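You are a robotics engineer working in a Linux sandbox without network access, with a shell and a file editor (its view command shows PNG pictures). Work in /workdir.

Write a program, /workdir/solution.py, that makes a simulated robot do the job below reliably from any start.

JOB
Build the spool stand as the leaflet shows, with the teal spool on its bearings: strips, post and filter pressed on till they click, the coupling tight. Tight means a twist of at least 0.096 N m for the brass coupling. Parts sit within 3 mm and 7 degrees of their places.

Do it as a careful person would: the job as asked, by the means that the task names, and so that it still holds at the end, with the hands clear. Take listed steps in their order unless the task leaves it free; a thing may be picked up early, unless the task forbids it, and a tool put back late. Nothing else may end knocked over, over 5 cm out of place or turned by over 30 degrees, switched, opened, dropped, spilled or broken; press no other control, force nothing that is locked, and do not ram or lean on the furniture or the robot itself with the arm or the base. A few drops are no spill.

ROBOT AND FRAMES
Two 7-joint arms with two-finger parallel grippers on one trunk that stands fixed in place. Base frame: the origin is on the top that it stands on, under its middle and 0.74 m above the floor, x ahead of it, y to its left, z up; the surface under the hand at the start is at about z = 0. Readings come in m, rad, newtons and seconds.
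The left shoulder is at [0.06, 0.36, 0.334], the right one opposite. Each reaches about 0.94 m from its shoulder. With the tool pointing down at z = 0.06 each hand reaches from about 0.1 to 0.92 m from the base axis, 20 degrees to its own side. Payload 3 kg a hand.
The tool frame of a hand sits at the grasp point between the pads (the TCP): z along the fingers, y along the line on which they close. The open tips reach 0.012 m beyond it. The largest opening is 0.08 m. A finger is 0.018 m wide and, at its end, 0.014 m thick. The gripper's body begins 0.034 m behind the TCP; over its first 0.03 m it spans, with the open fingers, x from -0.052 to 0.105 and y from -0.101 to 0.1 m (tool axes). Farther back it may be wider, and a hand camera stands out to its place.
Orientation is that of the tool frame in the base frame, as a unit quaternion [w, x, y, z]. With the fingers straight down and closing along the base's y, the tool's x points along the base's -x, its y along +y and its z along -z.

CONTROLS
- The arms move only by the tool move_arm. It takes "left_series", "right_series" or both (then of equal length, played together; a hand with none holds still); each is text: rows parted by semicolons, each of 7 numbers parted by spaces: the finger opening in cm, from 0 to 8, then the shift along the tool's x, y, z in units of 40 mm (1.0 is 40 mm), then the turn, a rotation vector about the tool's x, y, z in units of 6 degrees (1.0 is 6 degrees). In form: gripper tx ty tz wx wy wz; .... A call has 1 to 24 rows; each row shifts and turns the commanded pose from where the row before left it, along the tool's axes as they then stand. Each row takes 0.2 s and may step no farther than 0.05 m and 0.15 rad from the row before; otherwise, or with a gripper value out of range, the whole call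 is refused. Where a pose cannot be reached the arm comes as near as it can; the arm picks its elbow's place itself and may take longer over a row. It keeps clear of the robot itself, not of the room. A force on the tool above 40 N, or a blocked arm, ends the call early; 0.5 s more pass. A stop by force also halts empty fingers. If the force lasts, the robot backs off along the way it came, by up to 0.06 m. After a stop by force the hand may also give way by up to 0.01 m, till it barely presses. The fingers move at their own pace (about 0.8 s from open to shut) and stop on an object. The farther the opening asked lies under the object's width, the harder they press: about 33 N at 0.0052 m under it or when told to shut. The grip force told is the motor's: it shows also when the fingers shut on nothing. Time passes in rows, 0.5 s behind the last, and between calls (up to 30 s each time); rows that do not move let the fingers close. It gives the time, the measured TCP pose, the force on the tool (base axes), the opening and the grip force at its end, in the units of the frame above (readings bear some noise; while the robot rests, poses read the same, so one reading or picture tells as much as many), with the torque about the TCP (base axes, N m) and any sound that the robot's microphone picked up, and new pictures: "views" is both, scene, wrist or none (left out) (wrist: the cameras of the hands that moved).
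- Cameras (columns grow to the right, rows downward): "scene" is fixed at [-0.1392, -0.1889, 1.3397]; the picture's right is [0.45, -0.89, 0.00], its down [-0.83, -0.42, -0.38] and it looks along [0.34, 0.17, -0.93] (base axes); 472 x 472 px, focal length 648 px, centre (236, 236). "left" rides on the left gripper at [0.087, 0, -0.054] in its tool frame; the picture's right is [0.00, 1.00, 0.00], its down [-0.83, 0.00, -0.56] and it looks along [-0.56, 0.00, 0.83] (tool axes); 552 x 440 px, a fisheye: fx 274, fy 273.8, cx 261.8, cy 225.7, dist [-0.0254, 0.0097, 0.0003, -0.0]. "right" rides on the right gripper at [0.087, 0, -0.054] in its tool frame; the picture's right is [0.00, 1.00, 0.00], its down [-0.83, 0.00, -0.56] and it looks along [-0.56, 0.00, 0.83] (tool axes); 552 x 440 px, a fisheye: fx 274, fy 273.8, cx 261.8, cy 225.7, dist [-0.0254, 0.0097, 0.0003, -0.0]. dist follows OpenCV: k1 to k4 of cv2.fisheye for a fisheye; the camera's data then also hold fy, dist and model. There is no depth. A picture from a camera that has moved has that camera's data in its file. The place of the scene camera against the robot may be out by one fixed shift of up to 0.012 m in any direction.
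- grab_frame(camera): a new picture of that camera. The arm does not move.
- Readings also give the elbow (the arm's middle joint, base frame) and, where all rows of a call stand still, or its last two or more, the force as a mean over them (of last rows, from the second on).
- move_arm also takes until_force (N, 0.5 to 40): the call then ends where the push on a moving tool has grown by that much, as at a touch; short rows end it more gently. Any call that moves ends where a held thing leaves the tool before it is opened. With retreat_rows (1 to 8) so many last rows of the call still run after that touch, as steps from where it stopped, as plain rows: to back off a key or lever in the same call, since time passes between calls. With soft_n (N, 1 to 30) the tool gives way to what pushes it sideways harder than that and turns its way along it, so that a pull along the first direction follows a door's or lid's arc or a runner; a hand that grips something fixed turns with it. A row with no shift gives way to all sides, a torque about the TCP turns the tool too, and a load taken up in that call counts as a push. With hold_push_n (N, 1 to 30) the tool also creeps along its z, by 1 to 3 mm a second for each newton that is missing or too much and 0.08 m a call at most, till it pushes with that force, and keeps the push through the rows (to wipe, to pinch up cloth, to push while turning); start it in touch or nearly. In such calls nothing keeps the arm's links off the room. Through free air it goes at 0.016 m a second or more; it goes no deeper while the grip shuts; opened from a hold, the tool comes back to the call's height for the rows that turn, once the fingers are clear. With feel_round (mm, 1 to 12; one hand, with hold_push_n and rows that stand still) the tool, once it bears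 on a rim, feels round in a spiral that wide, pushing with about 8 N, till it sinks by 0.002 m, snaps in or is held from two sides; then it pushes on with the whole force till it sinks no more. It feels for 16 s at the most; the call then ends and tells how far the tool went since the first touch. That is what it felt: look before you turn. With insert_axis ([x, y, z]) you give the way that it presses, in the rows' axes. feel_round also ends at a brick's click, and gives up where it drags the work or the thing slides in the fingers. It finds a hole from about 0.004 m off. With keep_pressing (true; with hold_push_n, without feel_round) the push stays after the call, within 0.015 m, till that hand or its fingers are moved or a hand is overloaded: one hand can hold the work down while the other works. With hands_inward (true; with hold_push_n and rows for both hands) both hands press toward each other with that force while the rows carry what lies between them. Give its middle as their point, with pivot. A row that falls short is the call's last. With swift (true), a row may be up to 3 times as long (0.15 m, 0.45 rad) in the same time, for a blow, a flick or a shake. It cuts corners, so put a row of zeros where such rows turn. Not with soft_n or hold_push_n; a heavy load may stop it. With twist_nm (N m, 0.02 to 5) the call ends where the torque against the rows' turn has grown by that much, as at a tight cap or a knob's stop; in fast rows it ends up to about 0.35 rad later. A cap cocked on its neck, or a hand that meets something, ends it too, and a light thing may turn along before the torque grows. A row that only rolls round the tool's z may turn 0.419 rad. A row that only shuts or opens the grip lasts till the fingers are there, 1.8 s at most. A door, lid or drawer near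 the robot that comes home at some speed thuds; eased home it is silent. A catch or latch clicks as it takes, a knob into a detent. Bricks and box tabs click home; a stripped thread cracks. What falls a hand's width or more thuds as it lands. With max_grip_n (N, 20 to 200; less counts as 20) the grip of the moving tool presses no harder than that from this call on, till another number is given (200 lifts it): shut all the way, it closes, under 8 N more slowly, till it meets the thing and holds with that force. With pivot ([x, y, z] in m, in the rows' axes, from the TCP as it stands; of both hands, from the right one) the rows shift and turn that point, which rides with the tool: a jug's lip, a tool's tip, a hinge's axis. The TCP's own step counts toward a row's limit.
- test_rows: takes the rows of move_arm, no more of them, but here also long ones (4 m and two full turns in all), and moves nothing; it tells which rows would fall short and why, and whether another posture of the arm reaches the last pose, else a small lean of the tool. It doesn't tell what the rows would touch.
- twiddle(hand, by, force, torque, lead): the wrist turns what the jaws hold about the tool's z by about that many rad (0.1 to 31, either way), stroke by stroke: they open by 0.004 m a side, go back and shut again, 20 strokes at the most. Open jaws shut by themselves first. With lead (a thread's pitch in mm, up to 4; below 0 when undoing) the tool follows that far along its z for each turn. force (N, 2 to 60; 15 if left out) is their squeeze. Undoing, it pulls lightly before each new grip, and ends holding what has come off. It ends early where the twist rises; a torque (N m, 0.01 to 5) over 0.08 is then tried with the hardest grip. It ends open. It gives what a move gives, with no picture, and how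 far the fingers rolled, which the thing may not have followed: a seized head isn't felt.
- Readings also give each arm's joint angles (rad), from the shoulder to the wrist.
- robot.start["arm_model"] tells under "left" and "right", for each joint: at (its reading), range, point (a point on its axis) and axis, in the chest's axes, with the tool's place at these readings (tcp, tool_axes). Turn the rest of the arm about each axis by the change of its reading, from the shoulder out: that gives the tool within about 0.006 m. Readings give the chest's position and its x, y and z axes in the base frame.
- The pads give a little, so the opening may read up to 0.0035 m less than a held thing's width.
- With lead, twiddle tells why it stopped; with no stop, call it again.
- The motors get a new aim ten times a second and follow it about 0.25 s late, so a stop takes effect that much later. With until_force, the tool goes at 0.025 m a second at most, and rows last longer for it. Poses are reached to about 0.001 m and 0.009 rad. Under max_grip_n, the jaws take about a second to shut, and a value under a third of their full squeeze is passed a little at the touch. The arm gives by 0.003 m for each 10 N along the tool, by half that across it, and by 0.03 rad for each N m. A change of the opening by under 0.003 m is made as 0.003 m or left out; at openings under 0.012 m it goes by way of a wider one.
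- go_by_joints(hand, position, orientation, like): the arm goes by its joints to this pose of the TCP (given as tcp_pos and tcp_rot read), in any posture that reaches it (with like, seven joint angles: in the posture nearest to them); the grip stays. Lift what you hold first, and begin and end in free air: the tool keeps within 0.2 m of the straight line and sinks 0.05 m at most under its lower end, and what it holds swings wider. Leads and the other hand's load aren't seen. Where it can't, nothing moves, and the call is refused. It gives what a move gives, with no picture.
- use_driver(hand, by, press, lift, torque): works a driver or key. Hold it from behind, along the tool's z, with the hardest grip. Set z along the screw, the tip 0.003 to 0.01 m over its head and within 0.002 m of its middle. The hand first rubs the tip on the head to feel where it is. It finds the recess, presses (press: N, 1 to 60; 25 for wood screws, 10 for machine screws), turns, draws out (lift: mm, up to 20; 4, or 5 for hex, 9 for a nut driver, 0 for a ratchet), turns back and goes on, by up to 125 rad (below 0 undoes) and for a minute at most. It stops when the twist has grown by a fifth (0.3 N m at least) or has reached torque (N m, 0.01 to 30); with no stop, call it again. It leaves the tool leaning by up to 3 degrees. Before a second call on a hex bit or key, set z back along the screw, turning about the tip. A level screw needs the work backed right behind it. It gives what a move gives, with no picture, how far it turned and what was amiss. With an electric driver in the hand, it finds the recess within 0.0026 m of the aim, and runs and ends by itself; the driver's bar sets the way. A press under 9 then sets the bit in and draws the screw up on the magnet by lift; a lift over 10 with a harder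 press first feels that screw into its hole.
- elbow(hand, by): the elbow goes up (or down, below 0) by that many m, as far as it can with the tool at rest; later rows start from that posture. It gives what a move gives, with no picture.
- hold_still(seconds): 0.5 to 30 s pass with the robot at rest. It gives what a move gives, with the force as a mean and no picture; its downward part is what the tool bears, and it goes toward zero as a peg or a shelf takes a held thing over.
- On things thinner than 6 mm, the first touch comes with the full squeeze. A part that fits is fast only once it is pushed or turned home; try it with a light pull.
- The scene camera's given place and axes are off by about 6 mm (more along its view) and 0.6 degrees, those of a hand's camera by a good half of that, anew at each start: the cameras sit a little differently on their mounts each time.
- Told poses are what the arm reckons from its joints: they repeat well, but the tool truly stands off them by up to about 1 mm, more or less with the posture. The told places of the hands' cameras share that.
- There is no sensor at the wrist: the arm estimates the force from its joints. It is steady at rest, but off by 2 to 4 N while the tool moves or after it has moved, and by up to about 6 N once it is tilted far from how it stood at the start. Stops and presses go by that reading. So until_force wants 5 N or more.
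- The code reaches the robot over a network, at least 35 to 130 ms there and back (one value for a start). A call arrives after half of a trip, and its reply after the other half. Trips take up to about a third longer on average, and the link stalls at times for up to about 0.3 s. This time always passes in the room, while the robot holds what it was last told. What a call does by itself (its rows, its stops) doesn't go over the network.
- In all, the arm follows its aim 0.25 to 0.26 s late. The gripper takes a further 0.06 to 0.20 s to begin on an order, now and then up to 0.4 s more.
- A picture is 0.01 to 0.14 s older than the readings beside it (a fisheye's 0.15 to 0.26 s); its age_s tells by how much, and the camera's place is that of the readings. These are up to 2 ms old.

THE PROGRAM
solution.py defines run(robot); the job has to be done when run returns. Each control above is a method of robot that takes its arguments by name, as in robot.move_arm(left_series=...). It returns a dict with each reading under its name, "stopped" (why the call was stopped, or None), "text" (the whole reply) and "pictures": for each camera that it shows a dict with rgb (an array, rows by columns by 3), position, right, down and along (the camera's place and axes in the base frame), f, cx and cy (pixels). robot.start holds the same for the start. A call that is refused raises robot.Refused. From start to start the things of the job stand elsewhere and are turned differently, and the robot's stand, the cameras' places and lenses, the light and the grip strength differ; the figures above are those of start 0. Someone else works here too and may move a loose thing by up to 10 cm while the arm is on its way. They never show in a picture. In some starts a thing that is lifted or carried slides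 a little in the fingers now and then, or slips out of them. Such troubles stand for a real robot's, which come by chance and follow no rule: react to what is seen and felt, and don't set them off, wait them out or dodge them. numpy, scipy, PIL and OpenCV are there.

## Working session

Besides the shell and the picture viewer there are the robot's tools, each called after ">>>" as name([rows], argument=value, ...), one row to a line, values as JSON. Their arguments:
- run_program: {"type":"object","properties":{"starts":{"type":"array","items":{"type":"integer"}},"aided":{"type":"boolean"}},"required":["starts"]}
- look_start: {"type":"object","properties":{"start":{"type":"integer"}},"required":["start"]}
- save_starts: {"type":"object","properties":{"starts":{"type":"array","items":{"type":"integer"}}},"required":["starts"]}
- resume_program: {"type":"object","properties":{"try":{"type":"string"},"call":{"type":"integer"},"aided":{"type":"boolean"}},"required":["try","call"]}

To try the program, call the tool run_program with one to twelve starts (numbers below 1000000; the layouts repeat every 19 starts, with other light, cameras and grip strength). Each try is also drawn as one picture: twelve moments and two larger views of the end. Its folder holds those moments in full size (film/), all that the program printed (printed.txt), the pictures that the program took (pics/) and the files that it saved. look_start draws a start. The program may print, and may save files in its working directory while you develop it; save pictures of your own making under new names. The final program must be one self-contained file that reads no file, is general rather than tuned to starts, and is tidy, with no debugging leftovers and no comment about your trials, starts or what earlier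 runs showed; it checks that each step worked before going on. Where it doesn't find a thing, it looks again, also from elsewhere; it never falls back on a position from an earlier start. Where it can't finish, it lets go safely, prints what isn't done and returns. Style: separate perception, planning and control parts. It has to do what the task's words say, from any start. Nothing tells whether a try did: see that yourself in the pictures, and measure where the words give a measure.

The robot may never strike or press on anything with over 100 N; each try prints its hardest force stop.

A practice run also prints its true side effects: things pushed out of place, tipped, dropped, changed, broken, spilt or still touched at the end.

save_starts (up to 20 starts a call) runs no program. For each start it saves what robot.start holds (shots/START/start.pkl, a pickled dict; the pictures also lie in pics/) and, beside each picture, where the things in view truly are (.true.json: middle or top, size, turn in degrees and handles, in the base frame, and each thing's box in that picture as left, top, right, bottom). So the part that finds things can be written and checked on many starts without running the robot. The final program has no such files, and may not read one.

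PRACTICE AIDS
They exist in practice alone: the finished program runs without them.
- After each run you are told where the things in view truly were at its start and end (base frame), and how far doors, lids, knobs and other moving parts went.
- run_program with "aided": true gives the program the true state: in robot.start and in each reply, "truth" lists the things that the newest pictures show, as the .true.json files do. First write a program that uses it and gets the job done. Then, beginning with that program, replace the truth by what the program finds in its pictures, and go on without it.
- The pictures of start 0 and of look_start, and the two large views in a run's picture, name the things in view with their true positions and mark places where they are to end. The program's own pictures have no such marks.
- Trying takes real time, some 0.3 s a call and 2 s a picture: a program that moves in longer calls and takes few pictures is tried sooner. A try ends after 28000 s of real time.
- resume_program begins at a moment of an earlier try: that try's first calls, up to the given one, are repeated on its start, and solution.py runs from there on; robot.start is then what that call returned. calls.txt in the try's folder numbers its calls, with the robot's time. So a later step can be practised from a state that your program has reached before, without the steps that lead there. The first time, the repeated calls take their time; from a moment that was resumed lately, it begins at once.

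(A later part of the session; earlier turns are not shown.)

```bash
cd /workdir; cat dev/src/50_plans.py
```

```text
# ======================================================================================
# Planning: picking up, handing over and fitting
# ======================================================================================

PICK_HEIGHT = 0.065
HANDOVER_RUN = 0.055
PINCH_RUN = 0.045
PINCH_OPENING = 0.041


class Pick:
    """A way to come down on a part: the grasp is meant for the part turned by the symmetry."""

    def __init__(self, side, grasp, symmetry, line):
        self.side, self.grasp, self.symmetry, self.line, self.cost = side, grasp, symmetry, line, line.cost + grasp.risk


class Fitting:
    """A way to bring a part to its seat, turned by the spin; where the other hand helps, with its line and its (frame, pinch)."""

    def __init__(self, cost, side, hold, spin, line, helping=None, pinch=None):
        self.cost, self.side, self.hold, self.spin, self.line = cost, side, hold, spin, line
        self.helping, self.pinch = helping, pinch


def cheapest(plans):
    return min((plan for plan in plans if plan), key=lambda plan: plan.cost, default=None)


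def plan_pick(cell, kinematics, side, part, grasp, pose=None):
    """The easiest way to come down on the part, where it is or at that pose, with this grasp; or None."""
    clearance = Clearance(kinematics[side], grasp.opening, cell.obstacles([part]))
    plans = []
    for symmetry in HANDLING[part.name].symmetries:
        tool = (part.pose() if pose is None else pose) @ symmetry @ grasp.pose
        line = (tool @ turn(y=-grasp.tilt * DEG))[2, 2] < -0.88 and plan_line(clearance, [shift(z=PICK_HEIGHT) @ tool, tool])
        plans.append(line and Pick(side, grasp, symmetry, line))
    return cheapest(plans)


def all_picks(cell, kinematics, part, pose=None):
    handling = HANDLING[part.name]
    grasps = handling.holds + handling.picks + handling.spares
    return filter(None, (plan_pick(cell, kinematics, side, part, grasp, pose) for grasp in grasps for side in SIDES))


def helping_lines(cell, kinematics, side, places):
    """The lines on which this hand can come to pinch frames at these ends, each with its frame and its grasp."""
    lines = {}
    for frame, end in places:
        for pinch in pinches(end):
            tool = frame.pose() @ pinch.pose
            clearance = Clearance(kinematics[side], pinch.opening, cell.obstacles(cell.rails()))
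            for line in plan_lines(clearance, [tool @ shift(z=-PINCH_RUN), tool], tries=4, variety=0.4):
                lines[line] = frame, pinch
    return lines


def fitting_ways(seat, hold, in_part):
    """The tool poses with which a part can be fitted, for each symmetry that leaves the hand above it."""
    if seat.name == "strip":
        held = [seat.at(offset) @ pitched(hold) @ in_part for offset in seat.way]
        yield pitched(hold), held + [seat.carrier.pose() @ over_strip(hold, height, 16) for height in (27, -3)]
        return
    for symmetry in HANDLING[seat.name].symmetries:
        tools = [seat.at(offset) @ symmetry @ in_part for offset in seat.way]
        if (seat.at() @ symmetry @ hold.pose)[2, 2] < -0.75:
            yield symmetry, tools + [tools[-1] @ turn(z=STROKE)] * (seat.name == "coupling")


def plan_fittings(cell, kinematics, seat, side, holds, part=None):
    """For each of the holds, the easiest way for this hand to fit a part. If the part is given, it is already in the hand."""
    fittings, helpers = [], {}
    for hold in holds:
        ways = fitting_ways(seat, hold, inverse(part.place.pose) if part else hold.pose)
        if seat.name == "strip":
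            clearance = Clearance(kinematics[side], PINCH_OPENING, cell.obstacles(cell.rails()))
            places = ((seat.carrier, -strip_end(hold)),)
        else:
            clearance = Clearance(kinematics[side], hold.opening, cell.obstacles([cell.fitted.get(seat.step)]))
            places = tuple((cell.fitted["frame", s], -s) for s in (1, -1) if seat.name == "coupling")
        if not places:
            lines = [(symmetry, plan_line(clearance, tools), 2 * (1 + tools[0][2, 2])) for symmetry, tools in ways]
            fittings.append(cheapest(line and Fitting(line.cost + slant, side, hold, symmetry, line) for symmetry, line, slant in lines))
            continue
        lines = {line: symmetry for symmetry, tools in ways for line in plan_lines(clearance, tools, tries=4, variety=0.4)}
        if lines and places not in helpers:
            helpers[places] = helping_lines(cell, kinematics, OTHER[side], places)
        both = lines and plan_together(list(lines), list(helpers[places]))
        if both:
            cost, line, helping = both
            fittings.append(Fitting(cost, side, hold, lines[line], line, helping, helpers[places][helping]))
    return sorted((fitting for fitting in fittings if fitting), key=lambda fitting: fitting.cost)


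def all_fittings(cell, kinematics, seat):
    return [fitting for side in SIDES for fitting in plan_fittings(cell, kinematics, seat, side, HANDLING[seat.name].holds)]


def tightness(room):
    return 40 * max(0.025 - room, 0)


def plan_transfers(cell, kinematics, part, fittings, pose=None):
    """The ways to pick the part up for one of the fittings, as (cost, pick, fitting), the best first."""
    picks, plans = {}, []
    for fitting in fittings:
        ways = [(fitting.side, fitting.hold, 0.025)]
        ways += [(OTHER[fitting.side], grasp, room_between(grasp, fitting.hold)) for grasp in HANDLING[part.name].picks]
        for side, grasp, room in ways:
            if room and (side, grasp) not in picks:
                picks[side, grasp] = plan_pick(cell, kinematics, side, part, grasp, pose)
            if room and picks[side, grasp]:
                plans.append((picks[side, grasp].cost + fitting.cost + tightness(room), picks[side, grasp], fitting))
    return sorted(plans, key=lambda plan: plan[0])


def plan_handover(cell, route, part, hold, wanted=12):
    """The route on to where the other hand is about to take a held part with that hold: low, and over bare table if possible."""
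    giver, taker, clearances, rng = part.carrier, OTHER[part.carrier], route.clearances, route.rng
    air, things, found = clearances[giver].air, cell.obstacles(table=Boxes()), []
    middle = np.clip((0.35, 0.02, 0.2), air[0] + 0.08, air[1] - 0.08)
    for attempt in range(6000):
        place = middle + rng.normal(size=3) * (0.06, 0.09, 0.03) * (1 + attempt / 2000)
        pose = pose_of(Rotation.random(rng=rng).as_matrix(), place) @ shift(*-part.shape.middle)
        tools = {giver: pose @ inverse(part.place.pose), taker: pose @ hold.pose}
        if max(tool[2, 2] for tool in tools.values()) > attempt / 12000 - 0.3 or tools["left"][1, 2] > tools["right"][1, 2]:
            continue
        if (place != np.clip(place, *air)).any() or not all(len(clearances[s].kinematics.postures(tools[s], 0.3)) for s in SIDES):
            continue
        away = {side: tool @ shift(z=-HANDOVER_RUN) for side, tool in tools.items()}
        giving = plan_line(clearances[giver], [away[giver], tools[giver]], tries=2)
        taking = giving and plan_line(clearances[taker].beside(clearances[giver], giving.last, True), [away[taker], tools[taker]], tries=2)
        if taking:
            cluttered = max(0.08 - things.distances(place[None] * (1, 1, 0)).min(), 0)
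            cost = giving.cost + taking.cost + 5 * place[2] + 10 * cluttered + 2 * apart(route.tool(giver), tools[giver])[0]
            found.append((cost, (giver, giving.last, (0, 0, 0)), (taker, taking.first, -0.08 * tools[taker][:3, 2])))
        if len(found) >= wanted:
            break
    return first_of(route.gathered(*goals) for _, *goals in sorted(found, key=lambda plan: plan[0])[:4])


def viewpoints(target, distances, slants):
    """Tool poses whose camera has the target well in sight, from these distances and angles off the vertical."""
    for yaw, distance, slant, low in itertools.product(np.arange(18) * 20 * DEG, distances, slants, (-15, 0, 15)):
        tilt = 34 + low - slant
        tool = turn(z=yaw) @ DOWN @ turn(y=tilt * DEG)
        if -28 <= tilt <= 40:
            yield shift(*target - apply(tool @ LENS @ turn(x=-low * DEG), (0, 0, distance))) @ tool


def plan_looks(clearance, tools, penalty, near):
    """Postures for those of the tool poses that can be reached, the easiest and least penalised first."""
    tools = np.array(list(tools))
    options = []
    for tool in tools[clearance.of_hand(tools) > 10 * MM]:
        postures = clearance.kinematics.postures(tool, 0.15)[:40:4]
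        if len(postures):
            costs = penalty(tool) + clearance.kinematics.strain(postures) + 0.3 * np.linalg.norm(postures - near, axis=1)
            options.append((costs.min(), postures[np.argsort(costs)]))
    for _, postures in sorted(options, key=lambda option: option[0]):
        yield from postures[(clearance.of(postures) > (0.01, 0.025)).all(1)][:1]


def plan_watch(cell, route, fitting, seat):
    """The route on to where one hand is about to fit a part while the other sees the seat from another side."""
    def penalty(view):
        eye = (view @ LENS)[:3, 3]
        return 3 * abs(unit(eye - target) @ own) + 12 * np.linalg.norm(eye - target) + 5 * blinds.hide(eye, points).mean()

    line, shape, other = fitting.line, KINDS[seat.name].shape, OTHER[fitting.side]
    target, points = apply(seat.at(), shape.middle), apply(seat.at(), shape.points[::max(1, len(shape.points) // 12)])
    tool = line.clearance.kinematics.tool(line.last)
    own = unit((tool @ LENS)[:3, 3] - target)
    blinds = sum((part.boxes() for part in cell.standing()), (PALM + WRIST).moved(tool))
    clearance = route.clearance(other, [line.first, *line.postures[::-3]])
    postures = plan_looks(clearance, viewpoints(target, (0.15, 0.19, 0.23, 0.28, 0.34, 0.4), (45, 55, 65)), penalty, route.joints[other])
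    return first_of(route.gathered((fitting.side, line.first), (other, posture)) for posture in itertools.islice(postures, 0, 6, 3))


def plan_help(route, fitting):
    """The route on to where the helping hand is about to pinch its frame."""
    side, first = OTHER[fitting.side], fitting.helping.first
    return route.to(side, first, -0.04 * route.clearances[side].kinematics.tool(first)[:3, 2], make_way=False)


def plan_standby(route, fitting):
    """The route on to where one hand is about to fit a part and the other stands by, with a free way on to help."""
    line, other = fitting.line, OTHER[fitting.side]
    for above in (0.06, 0.06, 0.02, 0, 0):
        clearance = route.clearance(other, plan_run(route.clearances[fitting.side], line.first, (0, 0, above)) + list(line.postures[::3]))
        posture = plan_escape(clearance, fitting.helping.first, route.rng, 0.035)[-1]
        gathered = clearance.of(posture).min() > 0 and route.gathered((fitting.side, line.first), (other, posture, (0, 0, 0)))
        if gathered and plan_help(gathered.through(fitting.side, line.postures[:len(line.postures) // 2]), fitting):
            return gathered
    return None


# ======================================================================================
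# Planning: moving things on the table
# ======================================================================================

WORKPLACE = np.array([0.32, 0.08])      # where both arms work best
AT_EASE = 2.5                           # the cost up to which a fitting is easy
NUDGE_OPENING = 0.005
SMALL = 0.025                           # the radius up to which a part counts as small
SLANTS = ((0, 0), (-20, 5), (-20, 0), (-26, 5), (-26, 0), (25, 5), (25, 0), (40, 5), (50, 5))       # tilts in degrees, with depths in mm

# The parts that serve as rakes, each with the places where its flank ends (in mm) and the directions in which it runs from there.
RAKES = {"post": ((0 * Z, Z), (POST_TOP * Z, -Z)), "strip": ((-48 * X, X), (48 * X, -X))}
AWKWARD = 6.0                           # the cost from which a part is better laid elsewhere first


def free_places(cell, part, attitude, keep_off=Boxes(), middle=WORKPLACE):
    """Poses in which the part would lie in this attitude on a free piece of table, those near the middle first."""
    things, rest = cell.obstacles([part], Boxes()) + keep_off, part.kind.resting(attitude)
    spots = np.array(list(itertools.product(np.arange(0.2, 0.52, 0.03), np.arange(-0.18, cell.left_edge - 0.1, 0.03))))
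    for spot in spots[np.argsort(np.linalg.norm(spots - middle, axis=1))]:
        for spin in spins(8):
            pose = shift(*spot) @ spin @ rest
            if part.shape.boxes.moved(pose).gaps(things).min() > 0.025:
                yield pose


def plan_put_downs(cell, kinematics, side, part, grasp, pose, near):
    """Up to two lines on which a hand that is near these joints can lay the part at the pose."""
    tool, clearance = pose @ grasp.pose, Clearance(kinematics[side], grasp.opening, cell.obstacles([part]))
    return itertools.islice(plan_lines(clearance, [shift(z=PICK_HEIGHT) @ tool, tool], near, variety=0.4), 2)


def swept(shape, start, goal):
    return sum((shape.boxes.moved(pose) for pose in between(start, goal, 0.015, 0.12)), Boxes())


def plan_slide(kinematics, things, part, goal, riders=()):
    """The easiest pick whose line goes on to slide the part, with those that ride on it, over the table to the goal; or None.

    A grasp that grips the part is preferred to one that only presses on it.
    """
    handling, plans = HANDLING[part.name], []
    for grasp, side, symmetry in itertools.product(handling.slides, SIDES, handling.symmetries):
        start, end = part.pose() @ symmetry @ grasp.pose, goal @ symmetry @ grasp.pose
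        clearance = Clearance(kinematics[side], grasp.opening, things)
        wanted = grasp.width or not any(plan.grasp.width for plan in plans)
        free = wanted and all(clearance.among(rider.boxes()).of_hand(start[None]) > 0 for rider in riders)
        line = free and plan_line(clearance, [shift(z=PICK_HEIGHT) @ start, start, end])
        plans += [Pick(side, grasp, symmetry, line)] if line else []
    return cheapest(plans)


def plan_shifting(cell, kinematics, part, cost_at, keep_off=Boxes(), wanted=5):
    """A way to bring the part elsewhere, to a pose whose cost_at is low: (cost, pick, such poses with the best first), or None."""
    handling, start = HANDLING[part.name], part.pose()
    picks = sorted(all_picks(cell, kinematics, part), key=lambda pick: pick.cost)[:8]
    things, plans = cell.obstacles([part], Boxes()), []

    def lift_to(pose):
        for pick in picks:
            for line in plan_put_downs(cell, kinematics, pick.side, part, pick.grasp.settled, pose @ pick.symmetry, pick.line.first):
                return pick.cost + line.cost, pick
        return None

    def slide_to(pose):
        pick = plan_slide(kinematics, things + TABLE, part, pose)
        return pick and (pick.cost + 10 * apart(start, pose)[0], pick)

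    for pose in itertools.islice(free_places(cell, part, pose_of(start[:3, :3]), keep_off, WORKPLACE if picks else start[:2, 3]), 400):
        if picks or handling.slides and apart(start, pose)[1] < 1.6 and swept(part.shape, start, pose).gaps(things).min() > 3 * MM:
            cost = cost_at(pose)
            way = np.isfinite(cost) and (lift_to if picks else slide_to)(pose)
            plans += [(cost + way[0], way[1], pose)] if way else []
        if len(plans) >= wanted:
            break
    plans.sort(key=lambda plan: plan[0])
    return (*plans[0][:2], [pose for *_, pose in plans]) if plans else None


def ways_out(cell, kinematics, part):
    """Shifts that take a part clear of the other things without driving it into them; first those after which it can be picked up.

    Drawn along its axis, a part that stands on its edge falls flat, and a round one does not roll.
    """
    things, boxes, middle, ways = cell.obstacles([part], kinematics["left"].feet.grown(0.045)), part.boxes(), part.middle(), []
    flat = shift(*middle[:2]) @ part.kind.resting(pose_of(part.pose()[:3, :3]))
    for spin, length in itertools.product(spins(16), (0.03, 0.05, 0.08, 0.12)):
        way = length * spin[:3, 0]
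        gaps = [boxes.moved(shift(*share * way)).gaps(things).min() for share in np.linspace(0, 1, 9)]
        if min(gaps) > min(gaps[0], 0) - 2 * MM:
            room = min(part.shape.boxes.moved(shift(*way) @ flat).gaps(things).min(), 0.035)
            remote, axial = max(np.linalg.norm((middle + way)[:2] - WORKPLACE), 0.15), abs(spin[:3, 0] @ part.pose()[:3, 2])
            stuck = part.spread is not LEANING and not any(all_picks(cell, kinematics, part, shift(*way) @ flat))
            ways.append((stuck + length - 4 * room + 2 * remote - 0.1 * axial, way))
    return [way for _, way in sorted(ways, key=lambda one: one[0])]


class Touch:
    """How the fingers meet a part that they are to draw along: round it, or shut and on top of it."""

    def __init__(self, cost, pose, opening=NUDGE_OPENING):
        self.cost, self.pose, self.opening, self.grips = cost, pose, opening, opening > NUDGE_OPENING


def rough_grips(part):
    """Touches with the fingers round a small part, whichever way it lies between them."""
    corners, core = apply(part.pose(), part.shape.corners) / MM, apply(part.pose(), part.shape.core) / MM
    for spin, (tilt, depth) in itertools.product(spins(24), SLANTS) if part.shape.radius < SMALL else ():
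        tip = (*core[:2] + depth * np.sign(tilt) * spin[:2, 0], corners[:, 2].min() + 2)
        grasp = Grasp(tip, -Z, spin[:3, 0], 2 * np.abs((corners - core) @ spin[:3, 1]).max(), tilt)
        yield Touch(abs(tilt) / 30 - depth / 5, grasp.pose, grasp.opening)


def presses(part):
    """Touches with the shut finger tips on top of the part's main piece; they cost the more, the more they slant or stand off."""
    for along in (0, 4, -4):
        core = part.shape.core + along * MM * Z
        above = apply(part.pose(), core) + 0.1 * Z
        depth = 0.1 * part.shape.hits(apply(inverse(part.pose()), above), core[None]).min()
        for spin, tilt, inset in itertools.product(spins(24), (0, -20, -30, -38, 25, 50, 60), (0, 3)) if depth < 0.11 else ():
            tool = shift(*above - depth * Z) @ spin @ DOWN @ turn(y=tilt * DEG) @ shift((9 - inset) * MM * np.sign(tilt), 0, -TIP)
            yield Touch(abs(tilt) / 30 + (abs(along) + inset) / 4, tool)


def way_onto(tool):
    """The poses by which the fingers come onto a part: along themselves, and the last bit straight down."""
    return [shift(z=0.015) @ tool @ shift(z=-0.05), shift(z=0.015) @ tool, tool]


def plan_pull(cell, kinematics, part, ways, touches, off_feet):
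    """How to pull a part one of the ways with one of the touches: (side, line, touch, way), or None."""
    things = cell.obstacles([part], TABLE.moved(shift(z=-2.5 * MM)))
    lines = ((touch, side, plan_line(Clearance(kinematics[side], touch.opening, things, off_feet=off_feet), way_onto(touch.pose), tries=2))
             for touch in sorted(touches, key=lambda touch: touch.cost) for side in SIDES)
    options = sorted(itertools.islice((option for option in lines if option[2]), 60), key=lambda option: option[0].cost + option[2].cost)
    for way, (touch, side, onto) in itertools.product(ways, options[:12]):
        line = plan_line(onto.clearance, way_onto(touch.pose) + [shift(*way) @ touch.pose])
        if line:
            return side, line, touch, way
    return None


def rake_poses(rake, part, way, overlap):
    """Poses just over the table in which the rake's flank stands across the way behind the part, and ends that far past its core."""
    ahead, lying, core = unit(way), rake.pose(), apply(part.pose(), part.shape.core)
    for (end, flank), along in itertools.product(RAKES[rake.name], (np.cross(Z, ahead), np.cross(ahead, Z))):
        x, y, z = lying[:3, :3] @ flank
        turned = turn(z=np.arctan2(along[1], along[0]) - np.arctan2(y, x)) @ shift(*-apply(lying, end * MM)) @ lying
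        corners = apply(turned, rake.shape.corners)
        behind = ((apply(part.pose(), part.shape.corners) - core) @ ahead).min() - (corners @ ahead).max() - 3 * MM
        if abs(z) < 0.05:
            yield shift(*(core + behind * ahead - overlap * along)[:2], 3 * MM - corners[:, 2].min()) @ turned


def plan_raking(cell, kinematics, part, ways):
    """How to push a small part one of the ways with a long one, where no finger gets at it: (rake, pick, line, pose, way), or None."""
    def plans(rake, way, overlap):
        things = cell.obstacles([part, rake], feet)
        for pose in rake_poses(rake, part, way, overlap):
            for pick in picks[rake] if swept(rake.shape, pose, shift(*way) @ pose).gaps(things).min() > 3 * MM else ():
                tool = pose @ pick.symmetry @ pick.grasp.pose
                first = shift(*0.03 * unit(tool[:2, 3] - part.middle()[:2]), PICK_HEIGHT) @ tool
                clearance = Clearance(kinematics[pick.side], pick.grasp.width, cell.obstacles([rake]), off_feet=FOOT_MARGIN)
                line = plan_line(clearance, [first, shift(z=0.03) @ tool, tool, shift(*way) @ tool], pick.line.first, 2)
                if line:
                    yield rake, pick, line, pose @ pick.symmetry, way

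    rakes = cell.lying(*RAKES) if part.shape.radius < SMALL else []
    feet = sum((arm.foot + FOOT_FRONT.moved(shift(*arm.shoulder[:2])) for arm in kinematics.values()), Boxes())
    picks = {rake: [pick for pick in all_picks(cell, kinematics, rake) if pick.grasp is pick.grasp.settled] for rake in rakes}
    return first_of(min(plans(rake, way, overlap), key=lambda plan: plan[1].cost + plan[2].cost, default=None)
                    for way, overlap, rake in itertools.product(ways, (0.016, 0.01, 0.007), rakes))


def plan_clearings(cell, kinematics, seat):
    """The loose parts that keep the hands from the seat, each with a way to shift it if there is one."""
    loose = cell.movables()
    fitting = cheapest(all_fittings(cell.with_parts([part for part in cell.parts if part not in loose]), kinematics, seat))
    for part in loose if fitting else ():
        def cost_at(pose):
            boxes, lines = part.shape.boxes.moved(pose).grown(5 * MM), filter(None, (fitting.line, fitting.helping))
            return np.inf if any(line.clearance.among(boxes).of(line.postures).min() < 0 for line in lines) else 0

        if cost_at(part.pose()):
            yield part, plan_shifting(cell, kinematics, part, cost_at)


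def plan_drag(cell, kinematics, wanted=8):
    """If the base is badly placed for the work, where to drag it: (pick, pose, the parts in the way), or None."""
    def unease(pose):
        return sum(max(cost - AT_EASE, 0) + 0.2 * cost for cost in rehearse(cell, kinematics, pose))

    @functools.cache
    def in_the_way(index):
        """The loose parts that the base meets on its way to that goal; None if it meets anything else."""
        if BASE.boxes.moved(goals[index]).gaps(fixed).min() < 0.015:
            return None
        way = swept(BASE, start, goals[index])
        return [part for part in loose if way.gaps(part.boxes()).min() < 5 * MM] if way.gaps(fixed).min() > 3 * MM else None

    base, start, loose, riders = cell.base, cell.base.pose(), cell.movables(), list(cell.fitted.values())
    fixed = cell.obstacles([base, *loose, *riders], Boxes())
    grid = itertools.product(np.arange(0.26, 0.47, 0.02), np.arange(-0.04, max(start[1, 3] + 0.05, 0.2), 0.02), np.arange(-90, 91, 15))
    goals = [shift(x, y) @ turn(z=yaw * DEG + yaw_of(start)) for x, y, yaw in grid]
    efforts = np.array([np.dot(apart(start, goal), (3, 0.3)) for goal in goals])
    order = np.argsort(efforts + [8 * np.linalg.norm(goal[:2, 3] - WORKPLACE) for goal in goals])
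    best, plan, tried = unease(start), None, []
    for allowed in (0, 1, 2, 3):
        for index in order:
            if best < AT_EASE + 1.5 * allowed or len(tried) >= wanted * (allowed + 1):
                break
            goal, parts = goals[index], in_the_way(index)
            if parts is None or len(parts) != allowed or any(np.dot(apart(goal, other), (1, 0.07)) < 0.03 for other in tried):
                continue
            pick = plan_slide(kinematics, cell.obstacles([base, *parts, *riders]), base, goal, riders)
            if pick:
                tried.append(goal)
                cost = unease(goal) + efforts[index] + 0.2 * pick.cost + 1.5 * allowed + (not pick.grasp.width)
                if cost < best:
                    best, plan = cost, (pick, goal, parts)
    return plan


def stages(cell, base_pose):
    """For each step that is still to do, the stand as it will be by then with the base at that pose, and the step's seat."""
    model = cell.with_parts([Part(KINDS["base"], base_pose)] + cell.lying("spool"))
    for step in STEPS:
        seat = seat_of(model, step)
        if step not in cell.done:
            yield model, seat
        model = model.with_parts(model.parts + [Part(KINDS[seat.name], UPRIGHT)])
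        model.seat(model.parts[-1], seat)


def rehearse(cell, kinematics, base_pose):
    """For the steps that are still to do, what the easiest fitting would cost with the base at that pose."""
    for model, seat in stages(cell, base_pose):
        yield min((fitting.cost for fitting in all_fittings(model, kinematics, seat)), default=50)
```

```bash
cd /workdir; cat dev/harness.py dev/dbg.py; ls dev/x_*.py; for r in runs/08[0-9]_* runs/09[0-3]_*; do echo $r $(ls $r | grep -c ck_) $(ls $r/fits 2>/dev/null | wc -l) $(ls $r | grep -c fit); done | awk '$2>0'
```

```text
# ---- dev harness ----
import pickle, time, os, traceback
np.set_printoptions(precision=3, suppress=True, linewidth=170)
_log = None
CALLS = [0]; TROUBLES = [0]; MAX_TROUBLES = 12
def log(*a):
    global _log
    if _log is None: _log = open('log.txt', 'w')
    print(f"[{CALLS[0]}]", *a, file=_log, flush=True)
exec(open('/workdir/dev/dbg.py').read())
_call = Link.call
def _logged(self, name, **kw):
    try:
        r = _call(self, name, **kw)
    except Trouble as t:
        log('REFUSED', name, t, {k: np.round(v, 3) if isinstance(v, list) else v for k, v in kw.items()}, [np.round(self.readings[s + '_joint angles'], 2) for s in SIDES]); raise
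    CALLS[0] += 1
    if name not in ('grab_frame', 'hold_still'):
        sd = kw.get('hand') or ('left' if 'left_series' in kw else 'right')
        extra = [l for l in r['text'].split('\n') if l and not l.startswith(('left_', 'right_', 'clock', 'chest', 'truth', 'head', 'stopped')) and 'joints allow' not in l]
        opts = {k: v for k, v in kw.items() if k not in ('left_series', 'right_series', 'position', 'orientation', 'like', 'hand')}
        miss = np.abs(np.array(r[sd + '_joint angles']) - kw['like']).max() if 'like' in kw else 0
        log(f"  t={r['clock']:.1f}", name[:4], sd[0], np.round(np.array(r[sd + '_tcp_pos']) / MM, 1), 'F', np.round(r[sd + '_wrist_force'], 1), f"w{r[sd + '_gripper_width'] / MM:.1f} g{r[sd + '_grasp_force']:.0f}", opts or '', f"miss{miss:.2f}" if miss > 0.1 else '', r['stopped'] or '', *extra)
    return r
Link.call = _logged
_look = Crew.look
def _looked(self, *sides, **kw):
    V = _look(self, *sides, **kw)
    for v in V:
        v.tag = f"{CALLS[0]:04d}_{v.side}"
    return V
Crew.look = _looked
_View = View.__init__
def _vinit(self, picture, *a):
    _View(self, picture, *a); self.picture = picture
View.__init__ = _vinit
def dump_views(name, V, crew):
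    pickle.dump(dict(S=[dict(pic=v.picture, side=v.side, tools={s: t.prior for s, t in v.tools.items()}, openings=v.openings) for v in V], state=state_of(crew)), open(name + '.pkl', 'wb'))
def save_im(name, im): cv2.imwrite(name + '.png', np.ascontiguousarray(im[..., ::-1]))
def state_of(crew):
    c = crew.cell
    return dict(le=c.left_edge, fe=c.far_edge, fx=(c.fixtures.poses, c.fixtures.halves), calls=CALLS[0], fitted={k: c.parts.index(p) for k, p in c.fitted.items()}, stands2=[(c.parts.index(p) if p in c.parts else None, b.poses, b.halves) for p, b in c.stands.items()], leans=[p.spread is LEANING for p in c.parts], hints=c.hints, workplace=c.workplace, done=c.done, troubles=crew.troubles, ways={s: a.way_out for s, a in crew.arms.items()},
                origins=[p.origin and (p.origin[0].side, all_grasps(p).index(p.origin[0].grasp), p.origin[1]) for p in c.parts],
                priors=[p.place.prior for p in c.parts], grasps=[p.grasp and all_grasps(p).index(p.grasp) for p in c.parts], rng=pickle.dumps(crew.rng),
                parts=[(p.kind.name, c.parts.index(p.carrier) if isinstance(p.carrier, Body) else p.carrier, p.place.pose, p.place.spread) for p in c.parts],
                lenses={s: (l.pose, l.spread) for s, l in crew.lenses.items()}, arms={s: (a.aim, a.grip) for s, a in crew.arms.items()},
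                readings={k: v for k, v in crew.link.readings.items() if k not in ('pictures', 'truth')})
def checkpoint(crew, name):
    pickle.dump(state_of(crew), open(f'ck_{name}.pkl', 'wb')); log('CHECKPOINT', name)
def restored(robot, path):
    d = pickle.load(open(path, 'rb'))
    robot_start = dict(d['readings']); robot_start.update(robot.start)
    class R:
        start = robot_start
        def __getattr__(self, k): return getattr(robot, k)
    crew = Crew(R()); restore_state(crew, d); CALLS[0] = d['calls']
    for s, (aim, grip) in d['arms'].items(): crew.arms[s].aim, crew.arms[s].grip = aim, grip
    return crew
def guarded(body):
    def run(robot):
        box = {}
        try:
            body(robot, box)
        except Exception as e:
            log(traceback.format_exc()); print('failed:', e)
            if 'crew' in box: checkpoint(box['crew'], 'fail')
    return run
_fit = fit
SAVE_FITS = [True]
def fit(views, bodies, others=(), reaches=(9, 5, 2.5, 2)):
    edges = _fit(views, bodies, others, reaches)
    import inspect
    who = [f.function for f in inspect.stack()[1:4]]
    if SAVE_FITS[0] and not {'find', 'find_leaflet', 'candidates', 'has_gone', 'follow_base', 'find_on_seat'} & set(who) and 0 < len(views) <= 4 and 'revise' not in who and all(hasattr(v, 'tag') for v in views):
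        os.makedirs('fits', exist_ok=True)
        for v in views:
            try: save_im('fits/' + v.tag, draw(v, edges, 560))
            except Exception as e: log('draw', e)
        pickle.dump(dict(S=[dict(pic=v.picture, side=v.side, tools={s: t.prior for s, t in v.tools.items()}, openings=v.openings) for v in views], state=state_of(CREW[0]), truth=CREW[0].link.readings.get('truth')), open('fits/' + views[-1].tag + '.pkl', 'wb'))
        log('   fit', *[f"{getattr(b, 'name', '?')[:2]} {agreement(edges, b):.2f} n{sum(len(e.index) for e in edges if e.body is b)} {np.round(b.place.offset() / np.repeat([MM, DEG], 3), 1) if b.name != 'bearing' or b.carrier in SIDES or len(bodies) == 1 else ''}" for b in bodies if hasattr(b, 'name')], *[s[0] + str(np.round(t.offset()[:3] / MM, 1)) for s, t in views[-1].tools.items() if t.spread.max() > 1e-6 and len(views) > 1])
    return edges
CREW = [None]
_Crew = Crew.__init__
def _cinit(self, robot):
    _Crew(self, robot); CREW[0] = self
Crew.__init__ = _cinit

NAMES = dict(base='stand base', frame='side frame', bearing='ball bearing', strip='cover strip', post='guide post', coupling='brass coupling', filter='dust filter', spool='teal')
_sight = Crew.sight
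def _sighted(self, sides, parts, trusted):
    V = _sight(self, sides, parts, trusted); T = self.link.readings.get('truth'); out = []
    for p in parts if T else ():
        m = p.middle(V[0].tools); c = [np.array(t['centre']) for t in T if NAMES[p.name] in t['name']]
        if c: out.append(f"{p.name}{np.round((m - min(c, key=lambda x: np.linalg.norm(x - m))) / MM, 1)}")
    if out: log('   err', *out)
    return V
Crew.sight = _sighted
def traced(name):
    f = globals()[name]
    def g(*a, **k):
        log('>>', name, *[getattr(x, 'step', None) or getattr(x, 'name', None) or (x if isinstance(x, (tuple, str)) else '') or (f"{x.side} tilt{x.grasp.tilt} c{x.cost:.1f}" if isinstance(x, Pick) else f"tilt{x.tilt} {np.round(x.pose[:3, 3] / MM)}" if isinstance(x, Grasp) else '') for x in a[1:]])
        if name == 'back_off' and TROUBLES[0] >= MAX_TROUBLES and len(CREW[0].cell.done) < 12: raise SystemError('early stop')
        if name in ('do_step', 'place_base', 'back_off'): checkpoint(CREW[0], f'{CALLS[0]:04d}')
        try: return f(*a, **k)
        except Trouble as t:
            if not getattr(t, 'told', 0): t.told = 1; TROUBLES[0] += 1; log('TROUBLE', t, '@', '<'.join(f'{x.name}:{x.lineno}' for x in traceback.extract_tb(t.__traceback__)[::-1] if x.name not in ('g', '_logged', '_sighted')))
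            raise
    globals()[name] = g
for _n in 'do_step place_base back_off review nudge rake_out pick_up lay slide hand_over put_back take_stock look_at'.split(): traced(_n)
_revise = revise
def revise(cell, views, place):
    if views: dump_views('rev_' + views[-1].tag, views, CREW[0])
    b = cell.base.pose(); _revise(cell, views, place); log('   revise base', pp(inverse(b) @ cell.base.pose()))
_bring = Job.bring
def _brought(self):
    checkpoint(self.crew, f'{CALLS[0]:04d}'); log('>> bring', self.seat.step, self.arm.side, f'tilt{self.fitting.hold.tilt} c{self.fitting.cost:.1f}'); _bring(self)
Job.bring = _brought
_lose = Cell.lose
def _lost(self, part, near): log('LOSE', part.name, np.round(near, 3)); _lose(self, part, near)
Cell.lose = _lost
_enter = Cell.enter
def _entered(self, kind, pose, leans=False): log("enter", kind.name, "mid", np.round(apply(pose, kind.shape.middle), 3), "up", np.round(pose[2, :3], 2), "LEANS" * int(leans)); return _enter(self, kind, pose, leans)
Cell.enter = _entered
_run = run
def run(robot):
    import glob
    global Crew, take_stock
    t0 = time.time()
    if robot.start['clock'] > 0:
        me = os.getcwd().rsplit('_start', 1)[1]
        for f in sorted(glob.glob(f'/workdir/runs/*_start{me}/ck_[0-9]*.pkl'), reverse=True):
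            r = pickle.load(open(f, 'rb'))['readings']
            if -0.3 < robot.start['clock'] - r['clock'] < 31 and max(np.abs(np.subtract(r[s + '_tcp_pos'], robot.start[s + '_tcp_pos'])).max() for s in SIDES) < 2e-3: break
        else: return print('no checkpoint', robot.start['clock'])
        crew = restored(robot, f); log('from', f); crew.was_troubled = crew.troubles and 'back_off' in open(os.path.dirname(f) + '/log.txt').read().split('CHECKPOINT ' + f[-8:-4])[0][-200:]
        Crew = lambda robot: crew
        def take_stock(crew):
            if crew.was_troubled or any(a.way_out for a in crew.arms.values()): persist(crew, recover)
    try: _run(robot)
    except Exception as e:
        log(traceback.format_exc()); print('crashed:', repr(e))
    checkpoint(CREW[0], f'{CALLS[0]:04d}'); log('END', len(CREW[0].cell.done), f'{time.time() - t0:.0f}s'); print('done', len(CREW[0].cell.done), 'calls', CALLS[0])
def told_lens(pic, tool):
    return inverse(tool) @ pose_of(np.stack([pic['right'],pic['down'],pic['along']],1), pic['position'])
def draw(view, edges, zoom=2, box=None, pad=25):
    im=np.clip(view.image*110,0,255).astype(np.uint8)
    es=[e for e in edges if e.view is view]
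    if box is None and es:
        P=np.vstack([view.project(e.points()) for e in es]); lo=np.maximum(P.min(0)-pad,0).astype(int); hi=np.minimum(P.max(0)+pad,view.size).astype(int)
    elif box is None: lo,hi=np.zeros(2,int),view.size
    else: lo,hi=np.array(box[:2]),np.array(box[2:])
    if zoom>20: zoom=zoom/max(hi-lo)
    im=cv2.resize(im[lo[1]:hi[1],lo[0]:hi[0]],None,fx=zoom,fy=zoom,interpolation=cv2.INTER_CUBIC)
    for e in es:
        P=view.project(e.points()); ok=e.agreeing()
        for p,f,o,c in zip(P,e.found,ok,e.contrast):
            a=((p-lo+.5)*zoom-.5); b=((f-lo+.5)*zoom-.5)
            if c>MIN_CONTRAST: cv2.line(im,tuple((a*16).astype(int)),tuple((b*16).astype(int)),(255,255,0),1,cv2.LINE_AA,4)
            cv2.circle(im,tuple((a*16).astype(int)),18,(0,255,0) if o else (255,0,0),-1,cv2.LINE_AA,4)
    return im
def pp(T): return f"[{T[0,3]/MM:7.2f} {T[1,3]/MM:7.2f} {T[2,3]/MM:7.2f}] r{np.round(rotvec(T)/DEG,2)}"
def off(g): o=g.offset(); return f"{np.round(o[:3]/MM,2)}mm {np.round(o[3:]/DEG,2)}deg"
def mkviews(S, lens=None, spread=(0.4,0.08)):
    lens=lens or {s:Guess(LENS,(5,0.6)) for s in SIDES}
    return [View(s['pic'],s['side'],lens[s['side']],{k:Guess(T,spread) for k,T in s['tools'].items()},s['openings']) for s in S],lens
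def show(v): return np.clip(v.image*110,0,255).astype(np.uint8)
def cell_of(i):
    d=pickle.load(open('/workdir/data/cells.pkl','rb'))[i]
    c=Cell({'left':np.eye(4)}); c.left_edge,c.far_edge,c.fixtures=d['le'],d['fe'],Boxes(*d['fx']); [c.enter(KINDS[k],T if k!='spool' or T[1,2]<0 else T@turn(y=np.pi)) for k,T in d['parts']]
    set_air(c); return c
def set_air(c):
    sp=[P for b in c.stands.values() for P,h in zip(b.poses,b.halves) if h[0]>.04]
    if sp: c.open_air=np.array([(0.16,sp[0][1,3]+0.06,0),(apply(c.fixtures.poses[0],c.fixtures.halves[0]*(0,-1,1))[0]-0.02,c.left_edge-0.08,0.3)])
def all_grasps(p): h = HANDLING[p.name]; return h.holds + h.picks + h.spares + h.slides
def restore_state(crew, d):
    c = crew.cell
    if 'rng' in d: crew.rng = pickle.loads(d['rng'])
    c.left_edge, c.far_edge, c.fixtures = d['le'], d['fe'], Boxes(*d['fx'])
    c.parts = [Part(KINDS[k], T) for k, _, T, _ in d['parts']]
    for p, (_, car, T, sp) in zip(c.parts, d['parts']):
        p.carrier = c.parts[car] if isinstance(car, int) else car; p.place.spread = sp
    if 'fitted' in d:
        c.fitted = {k: c.parts[i] for k, i in d['fitted'].items()}; c.stands = {c.parts[i] if i is not None else k: Boxes(P, h) for k, (i, P, h) in enumerate(d['stands2'])} if 'stands2' in d else {0: Boxes(*d['stands'])}; [setattr(p, 'spread', LEANING) for p, l in zip(c.parts, d.get('leans', ())) if l]; c.hints = d['hints']; c.workplace = d.get('workplace')
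        for p, g, pr in zip(c.parts, d['grasps'], d['priors']):
            p.grasp = None if g is None else all_grasps(p)[g]; p.place.prior = pr
        for k, p in c.fitted.items():
            keep = p.place.pose; prior = p.place.prior; c.seat(p, seat_of(c, k)); p.place.pose = keep
            if p.name != 'frame': p.place.prior = prior
    set_air(c)
    if 'done' in d:
        import types
        c.done = d['done']; crew.troubles = d['troubles']
        for p, o in zip(c.parts, d['origins']): p.origin = o and (types.SimpleNamespace(side=o[0], grasp=all_grasps(p)[o[1]]), o[2])
        for s, w in d['ways'].items() if hasattr(crew, 'arms') else (): crew.arms[s].way_out = w
    for s, (T, sp) in d['lenses'].items(): crew.lenses[s] = Guess(T, (0, 0)); crew.lenses[s].spread = sp
def load_views(path, spread=(0.4,0.08)):
    d = pickle.load(open(path, 'rb'))
    class C: pass
    crew = C(); crew.cell = Cell({'left': np.eye(4)}); crew.lenses = {}
    restore_state(crew, d['state'])
    return crew, mkviews(d['S'], crew.lenses, spread)[0]
dev/x_bear.py
dev/x_drop.py
dev/x_foot.py
dev/x_foot2.py
dev/x_leaf.py
dev/x_probe.py
dev/x_sing.py
dev/x_spare.py
dev/x_strip.py
dev/x_survey.py
runs/080_start24 29 370 1
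runs/080_start26 31 370 1
runs/080_start28 23 174 1
runs/080_start46 30 366 1
runs/080_start48 27 363 1
runs/080_start49 31 355 1
runs/080_start50 26 352 1
runs/080_start53 30 347 1
runs/080_start55 47 425 1
runs/080_start56 26 349 1
runs/080_start66 27 393 1
runs/080_start74 42 460 1
runs/081_start28 23 256 1
runs/081_start36 36 426 1
runs/081_start85 27 373 1
runs/081_start93 40 441 1
runs/082_start17 30 400 1
runs/082_start28 27 390 1
runs/082_start47 33 429 1
runs/082_start66 27 384 1
runs/085_start114 2 11 1
runs/086_start114 3 53 1
runs/086_start25 4 65 1
runs/086_start38 5 89 1
runs/091_start123 28 403 1
runs/091_start28 27 386 1
runs/091_start36 35 385 1
runs/091_start93 39 402 1
```

```bash
cd /workdir; sed -n 100,281p dev/src/20_fit.py
```

```text
        """The pixels of that colour, by one or more thresholds."""
        if colour == "white":
            return [(self.brightness > level) & (self.saturation < 0.3) for level in (1.15, 1.35, 1.6)]
        hue, width, saturation = HUES[colour]
        return [(np.abs((self.hue - hue + 180) % 360 - 180) < width) & (self.saturation > saturation)]

    @property
    def chain(self):
        return [self.tools[self.side], self.lens]

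    @property
    def camera(self):
        return self.tools[self.side].pose @ self.lens.pose

    def project(self, points):
        local = apply(inverse(self.camera), points)
        radius = np.hypot(local[..., 0], local[..., 1]) + 1e-12
        angle = np.arctan2(radius, local[..., 2])
        bent = angle * np.polyval(self.distortion, np.minimum(angle, 1.5) ** 2)
        return self.centre + self.focal * local[..., :2] * (bent / radius)[..., None]

    def on_level(self, pixels, height):
        """Where the rays through the pixels meet the level plane at that height."""
        flat = (pixels - self.centre) / self.focal
        bent = angle = np.linalg.norm(flat, axis=-1, keepdims=True)
        for _ in range(3):
            angle = bent / np.polyval(self.distortion, angle ** 2)
        rays = np.concatenate([unit(flat) * np.sin(angle), np.cos(angle)], -1) @ self.camera[:3, :3].T
        eye = self.camera[:3, 3]
        return eye + rays * (height - eye[2]) / np.minimum(rays[..., 2:], -1e-3)

    def shows(self, points):
        """Which points lie in the picture and are not hidden by a hand."""
        pixels = self.project(points)
        inside = ((pixels > 4) & (pixels < self.size - 5)).all(1) & (np.linalg.norm(pixels - self.centre, axis=1) < 268)
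        for side, tool in self.tools.items():
            boxes = finger_shadows(self.openings[side]) + (GRIPPER.grown(1.5 * MM) if side == self.side else PALM + WRIST)
            inside[inside] = ~boxes.moved(tool.pose).hide(self.camera[:3, 3], points[inside])
        return inside

    def sample(self, image, pixels):
        pixels = pixels.astype(np.float32)
        return cv2.remap(image, pixels[..., 0], pixels[..., 1], cv2.INTER_CUBIC, borderMode=cv2.BORDER_REPLICATE)


class Edges:
    """The edge points of one body that should show in one view, and where the picture has them."""

    def __init__(self, view, body, scene, reach):
        """scene: all bodies that may hide it or stand behind it; reach: how far to search, in pixels."""
        self.view, self.body = view, body
        shape, pose, eye = body.shape, body.pose(view.tools), view.camera[:3, 3]
        index, outward = shape.edges_seen_from(apply(inverse(pose), eye))
        points, outward = apply(pose, shape.points[index]), outward @ pose[:3, :3].T
        pixel = np.linalg.norm(points - eye, axis=1, keepdims=True) / view.focal[0]
        beside = points + outward * pixel * 2.5
        keep = view.shows(points - outward * pixel * 1.5)
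        keep[keep] = view.shows(beside[keep])
        for other in scene if keep.any() else ():
            kept = index[keep]
            local = inverse(other.pose(view.tools))
            own_eye = apply(local, eye)
            behind = other.shape.hits(own_eye, apply(local, beside[keep]))
            if other is body:
                alike = ~shape.is_mark[kept, None] & (np.array(shape.piece_colours) >= 0)
                spoilt = other.shape.hits(own_eye, shape.points[kept]).min(1) < 0.995
            else:
                spoilt = np.minimum(behind + 0.08, other.shape.hits(own_eye, apply(local, (2 * points - beside)[keep]))).min(1) < 1
                alike = (other.shape.piece_colours == shape.colours[kept, None]) | np.isin(shape.colours[kept, None], BRIGHTNESS_KEYS)
            keep[keep] = ~(spoilt | (alike & np.isfinite(behind)).any(1))
        self.index, points, outward = index[keep], points[keep], outward[keep]
        if not keep.any():
            return
        pixels = view.project(points)
        along = unit(view.project(points + 1e-4 * shape.tangents[self.index] @ pose[:3, :3].T) - pixels)
        normals = along[:, ::-1] * (1, -1)
        self.normals = normals * np.sign((normals * (view.project(points + 1e-4 * outward) - pixels)).sum(1))[:, None]
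        offsets, self.contrast = self.search(pixels, along, reach)
        self.found = pixels + self.normals * offsets[:, None]
        self.rarity = 1 / (0.1 + 1.8 * ((self.normals @ self.normals.T) ** 2).mean(1))     # so that long sides do not outvote the ends

    def search(self, pixels, along, reach):
        """Along each normal, the place where the colour's key falls most steeply, and by how much it falls."""
        steps = np.arange(-reach - 3, reach + 3.01, 0.5)
        profiles = np.zeros((len(pixels), len(steps)))
        colours = self.body.shape.colours[self.index]
        for colour in np.unique(colours):
            rows = colours == colour
            lines = pixels[rows, None] + self.normals[rows, None] * steps[:, None]
            image = self.view.key(COLOURS[colour])
            profiles[rows] = np.mean([self.view.sample(image, lines + s * along[rows, None]) for s in (-1, 0, 1)], 0)
        slopes = -ndimage.gaussian_filter1d(profiles, 1.6, axis=1, order=1, mode="nearest") * 6
        peaks = (slopes >= np.roll(slopes, 1, 1)) & (slopes > np.roll(slopes, -1, 1)) & (np.abs(steps) <= reach + 0.5)
        best = np.argmax(peaks * slopes * np.exp(-0.7 * (steps / reach) ** 2), 1).clip(1, len(steps) - 2)
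        rows = np.arange(len(best))
        before, at, after = (slopes[rows, best + k] for k in (-1, 0, 1))
        offsets = steps[best] + 0.25 * np.clip((after - before) / (2 * at - before - after + 1e-9), -1, 1)
        return offsets, at * peaks[rows, best]

    def points(self):
        return apply(self.body.pose(self.view.tools), self.body.shape.points[self.index])

    def errors(self):
        return ((self.found - self.view.project(self.points())) * self.normals).sum(1)

    def agreeing(self):
        return (np.abs(self.errors()) < 1.0) & (self.contrast > MIN_CONTRAST)

    def slopes(self):
        """For each guess on which the points' places in the picture hang, how they follow it along their normals."""
        points = self.points()
        moved = self.view.project(points[:, None] + 1e-5 * np.eye(3)) - self.view.project(points)[:, None]
        gradient = (moved * self.normals[:, None]).sum(2) / 1e-5
        for chain, sign in ((self.body.chain(self.view.tools), 1), (self.view.chain, -1)):
            for guess, pose in zip(chain, chained(chain)):
                axes = pose[:3, :3] @ guess.pose[:3, :3].T
                yield guess, sign * np.hstack([gradient @ axes, np.cross(points - apply(pose, guess.pivot), gradient) @ axes])


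def fit(views, bodies, others=(), reaches=(9, 5, 2.5, 2)):
    """Adjusts the bodies, the hands and the lenses till the edges match; gives the edges of the last round."""
    scene = list(bodies) + [body for body in others if body not in bodies]
    for reach in reaches:
        edges = [Edges(view, body, scene, reach) for view in views for body in bodies]
        edges = [e for e in edges if len(e.index)]
        guesses = list({id(g): g for e in edges for g in e.body.chain(e.view.tools) + e.view.chain}.values())
        columns = {id(guess): slice(6 * k, 6 * k + 6) for k, guess in enumerate(guesses)}
        for scale in np.array([0.5, 0.3, 0.2]) * reach if edges else ():
            spread = np.concatenate([guess.spread for guess in guesses])
            normal, pull = np.eye(len(spread)), -np.concatenate([guess.offset() for guess in guesses]) / spread
            for e in edges:
                errors, jacobian = e.errors(), np.zeros((len(e.index), len(spread)))
                for guess, slopes in e.slopes():
                    jacobian[:, columns[id(guess)]] += slopes * guess.spread
                weights = np.clip(e.contrast / (3 * MIN_CONTRAST) - 0.25, 0, 1) / (1 + (errors / scale) ** 2) ** 2
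                weights = weights * e.rarity / max(0.8, 0.4 * reach) ** 2
                weighted = (jacobian - weights @ jacobian / (weights.sum() + EDGE_BIAS ** -2)) * weights[:, None]
                normal += weighted.T @ jacobian
                pull += weighted.T @ errors
            change = np.linalg.solve(normal, pull) * spread
            for guess in guesses:
                guess.change(change[columns[id(guess)]])
    return edges


def agreement(edges, body, least=12):
    """The share of the edge points of the body and its riders that the pictures bear out."""
    marks = np.concatenate([e.agreeing() for e in edges if e.body.belongs_to(body)] + [np.zeros(0)])
    return marks.sum() / max(len(marks), least)


def points_seen(edges, body):
    return sum(len(e.index) for e in edges if e.body.belongs_to(body))


def in_sight(edges, body, least=16):
    return points_seen(edges, body) >= least


def track(views, bodies, others, spreads):
    """Like fit; but a body of the spreads that is not borne out is sought farther off, within its spread.

    A long body that lies about is also sought along its length, where its sides alone would go on matching.
    """
    edges = fit(views, bodies, others)
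    for body, spread in spreads.items():
        best, place, group = agreement(edges, body), body.place, [one for one in bodies if one.belongs_to(body)]
        start, size, count = place.prior, np.ptp(body.shape.corners, axis=0), points_seen(edges, body)
        long = not body.carrier and size.max() > 1.8 * np.median(size)
        for along in (0, 0.03, -0.03, 0.06, -0.06)[:5 if long else 1]:
            if best < 0.72:
                body.place = Guess(start @ shift(*along * (size == size.max())), spread)
                fit([view.steadied() for view in views], group, others, (36, 24, 16, 10, 6, 3))
                trial = fit([view.steadied(0.7, 0.1) for view in views], group, others, (3, 2))
                score = agreement(trial, body, max(12, count * bool(along)))
                if score > best + (0.15 if along else 0.05):
                    best, place = score, body.place
                body.place = place
                edges = fit(views, bodies, others)
    return edges
```

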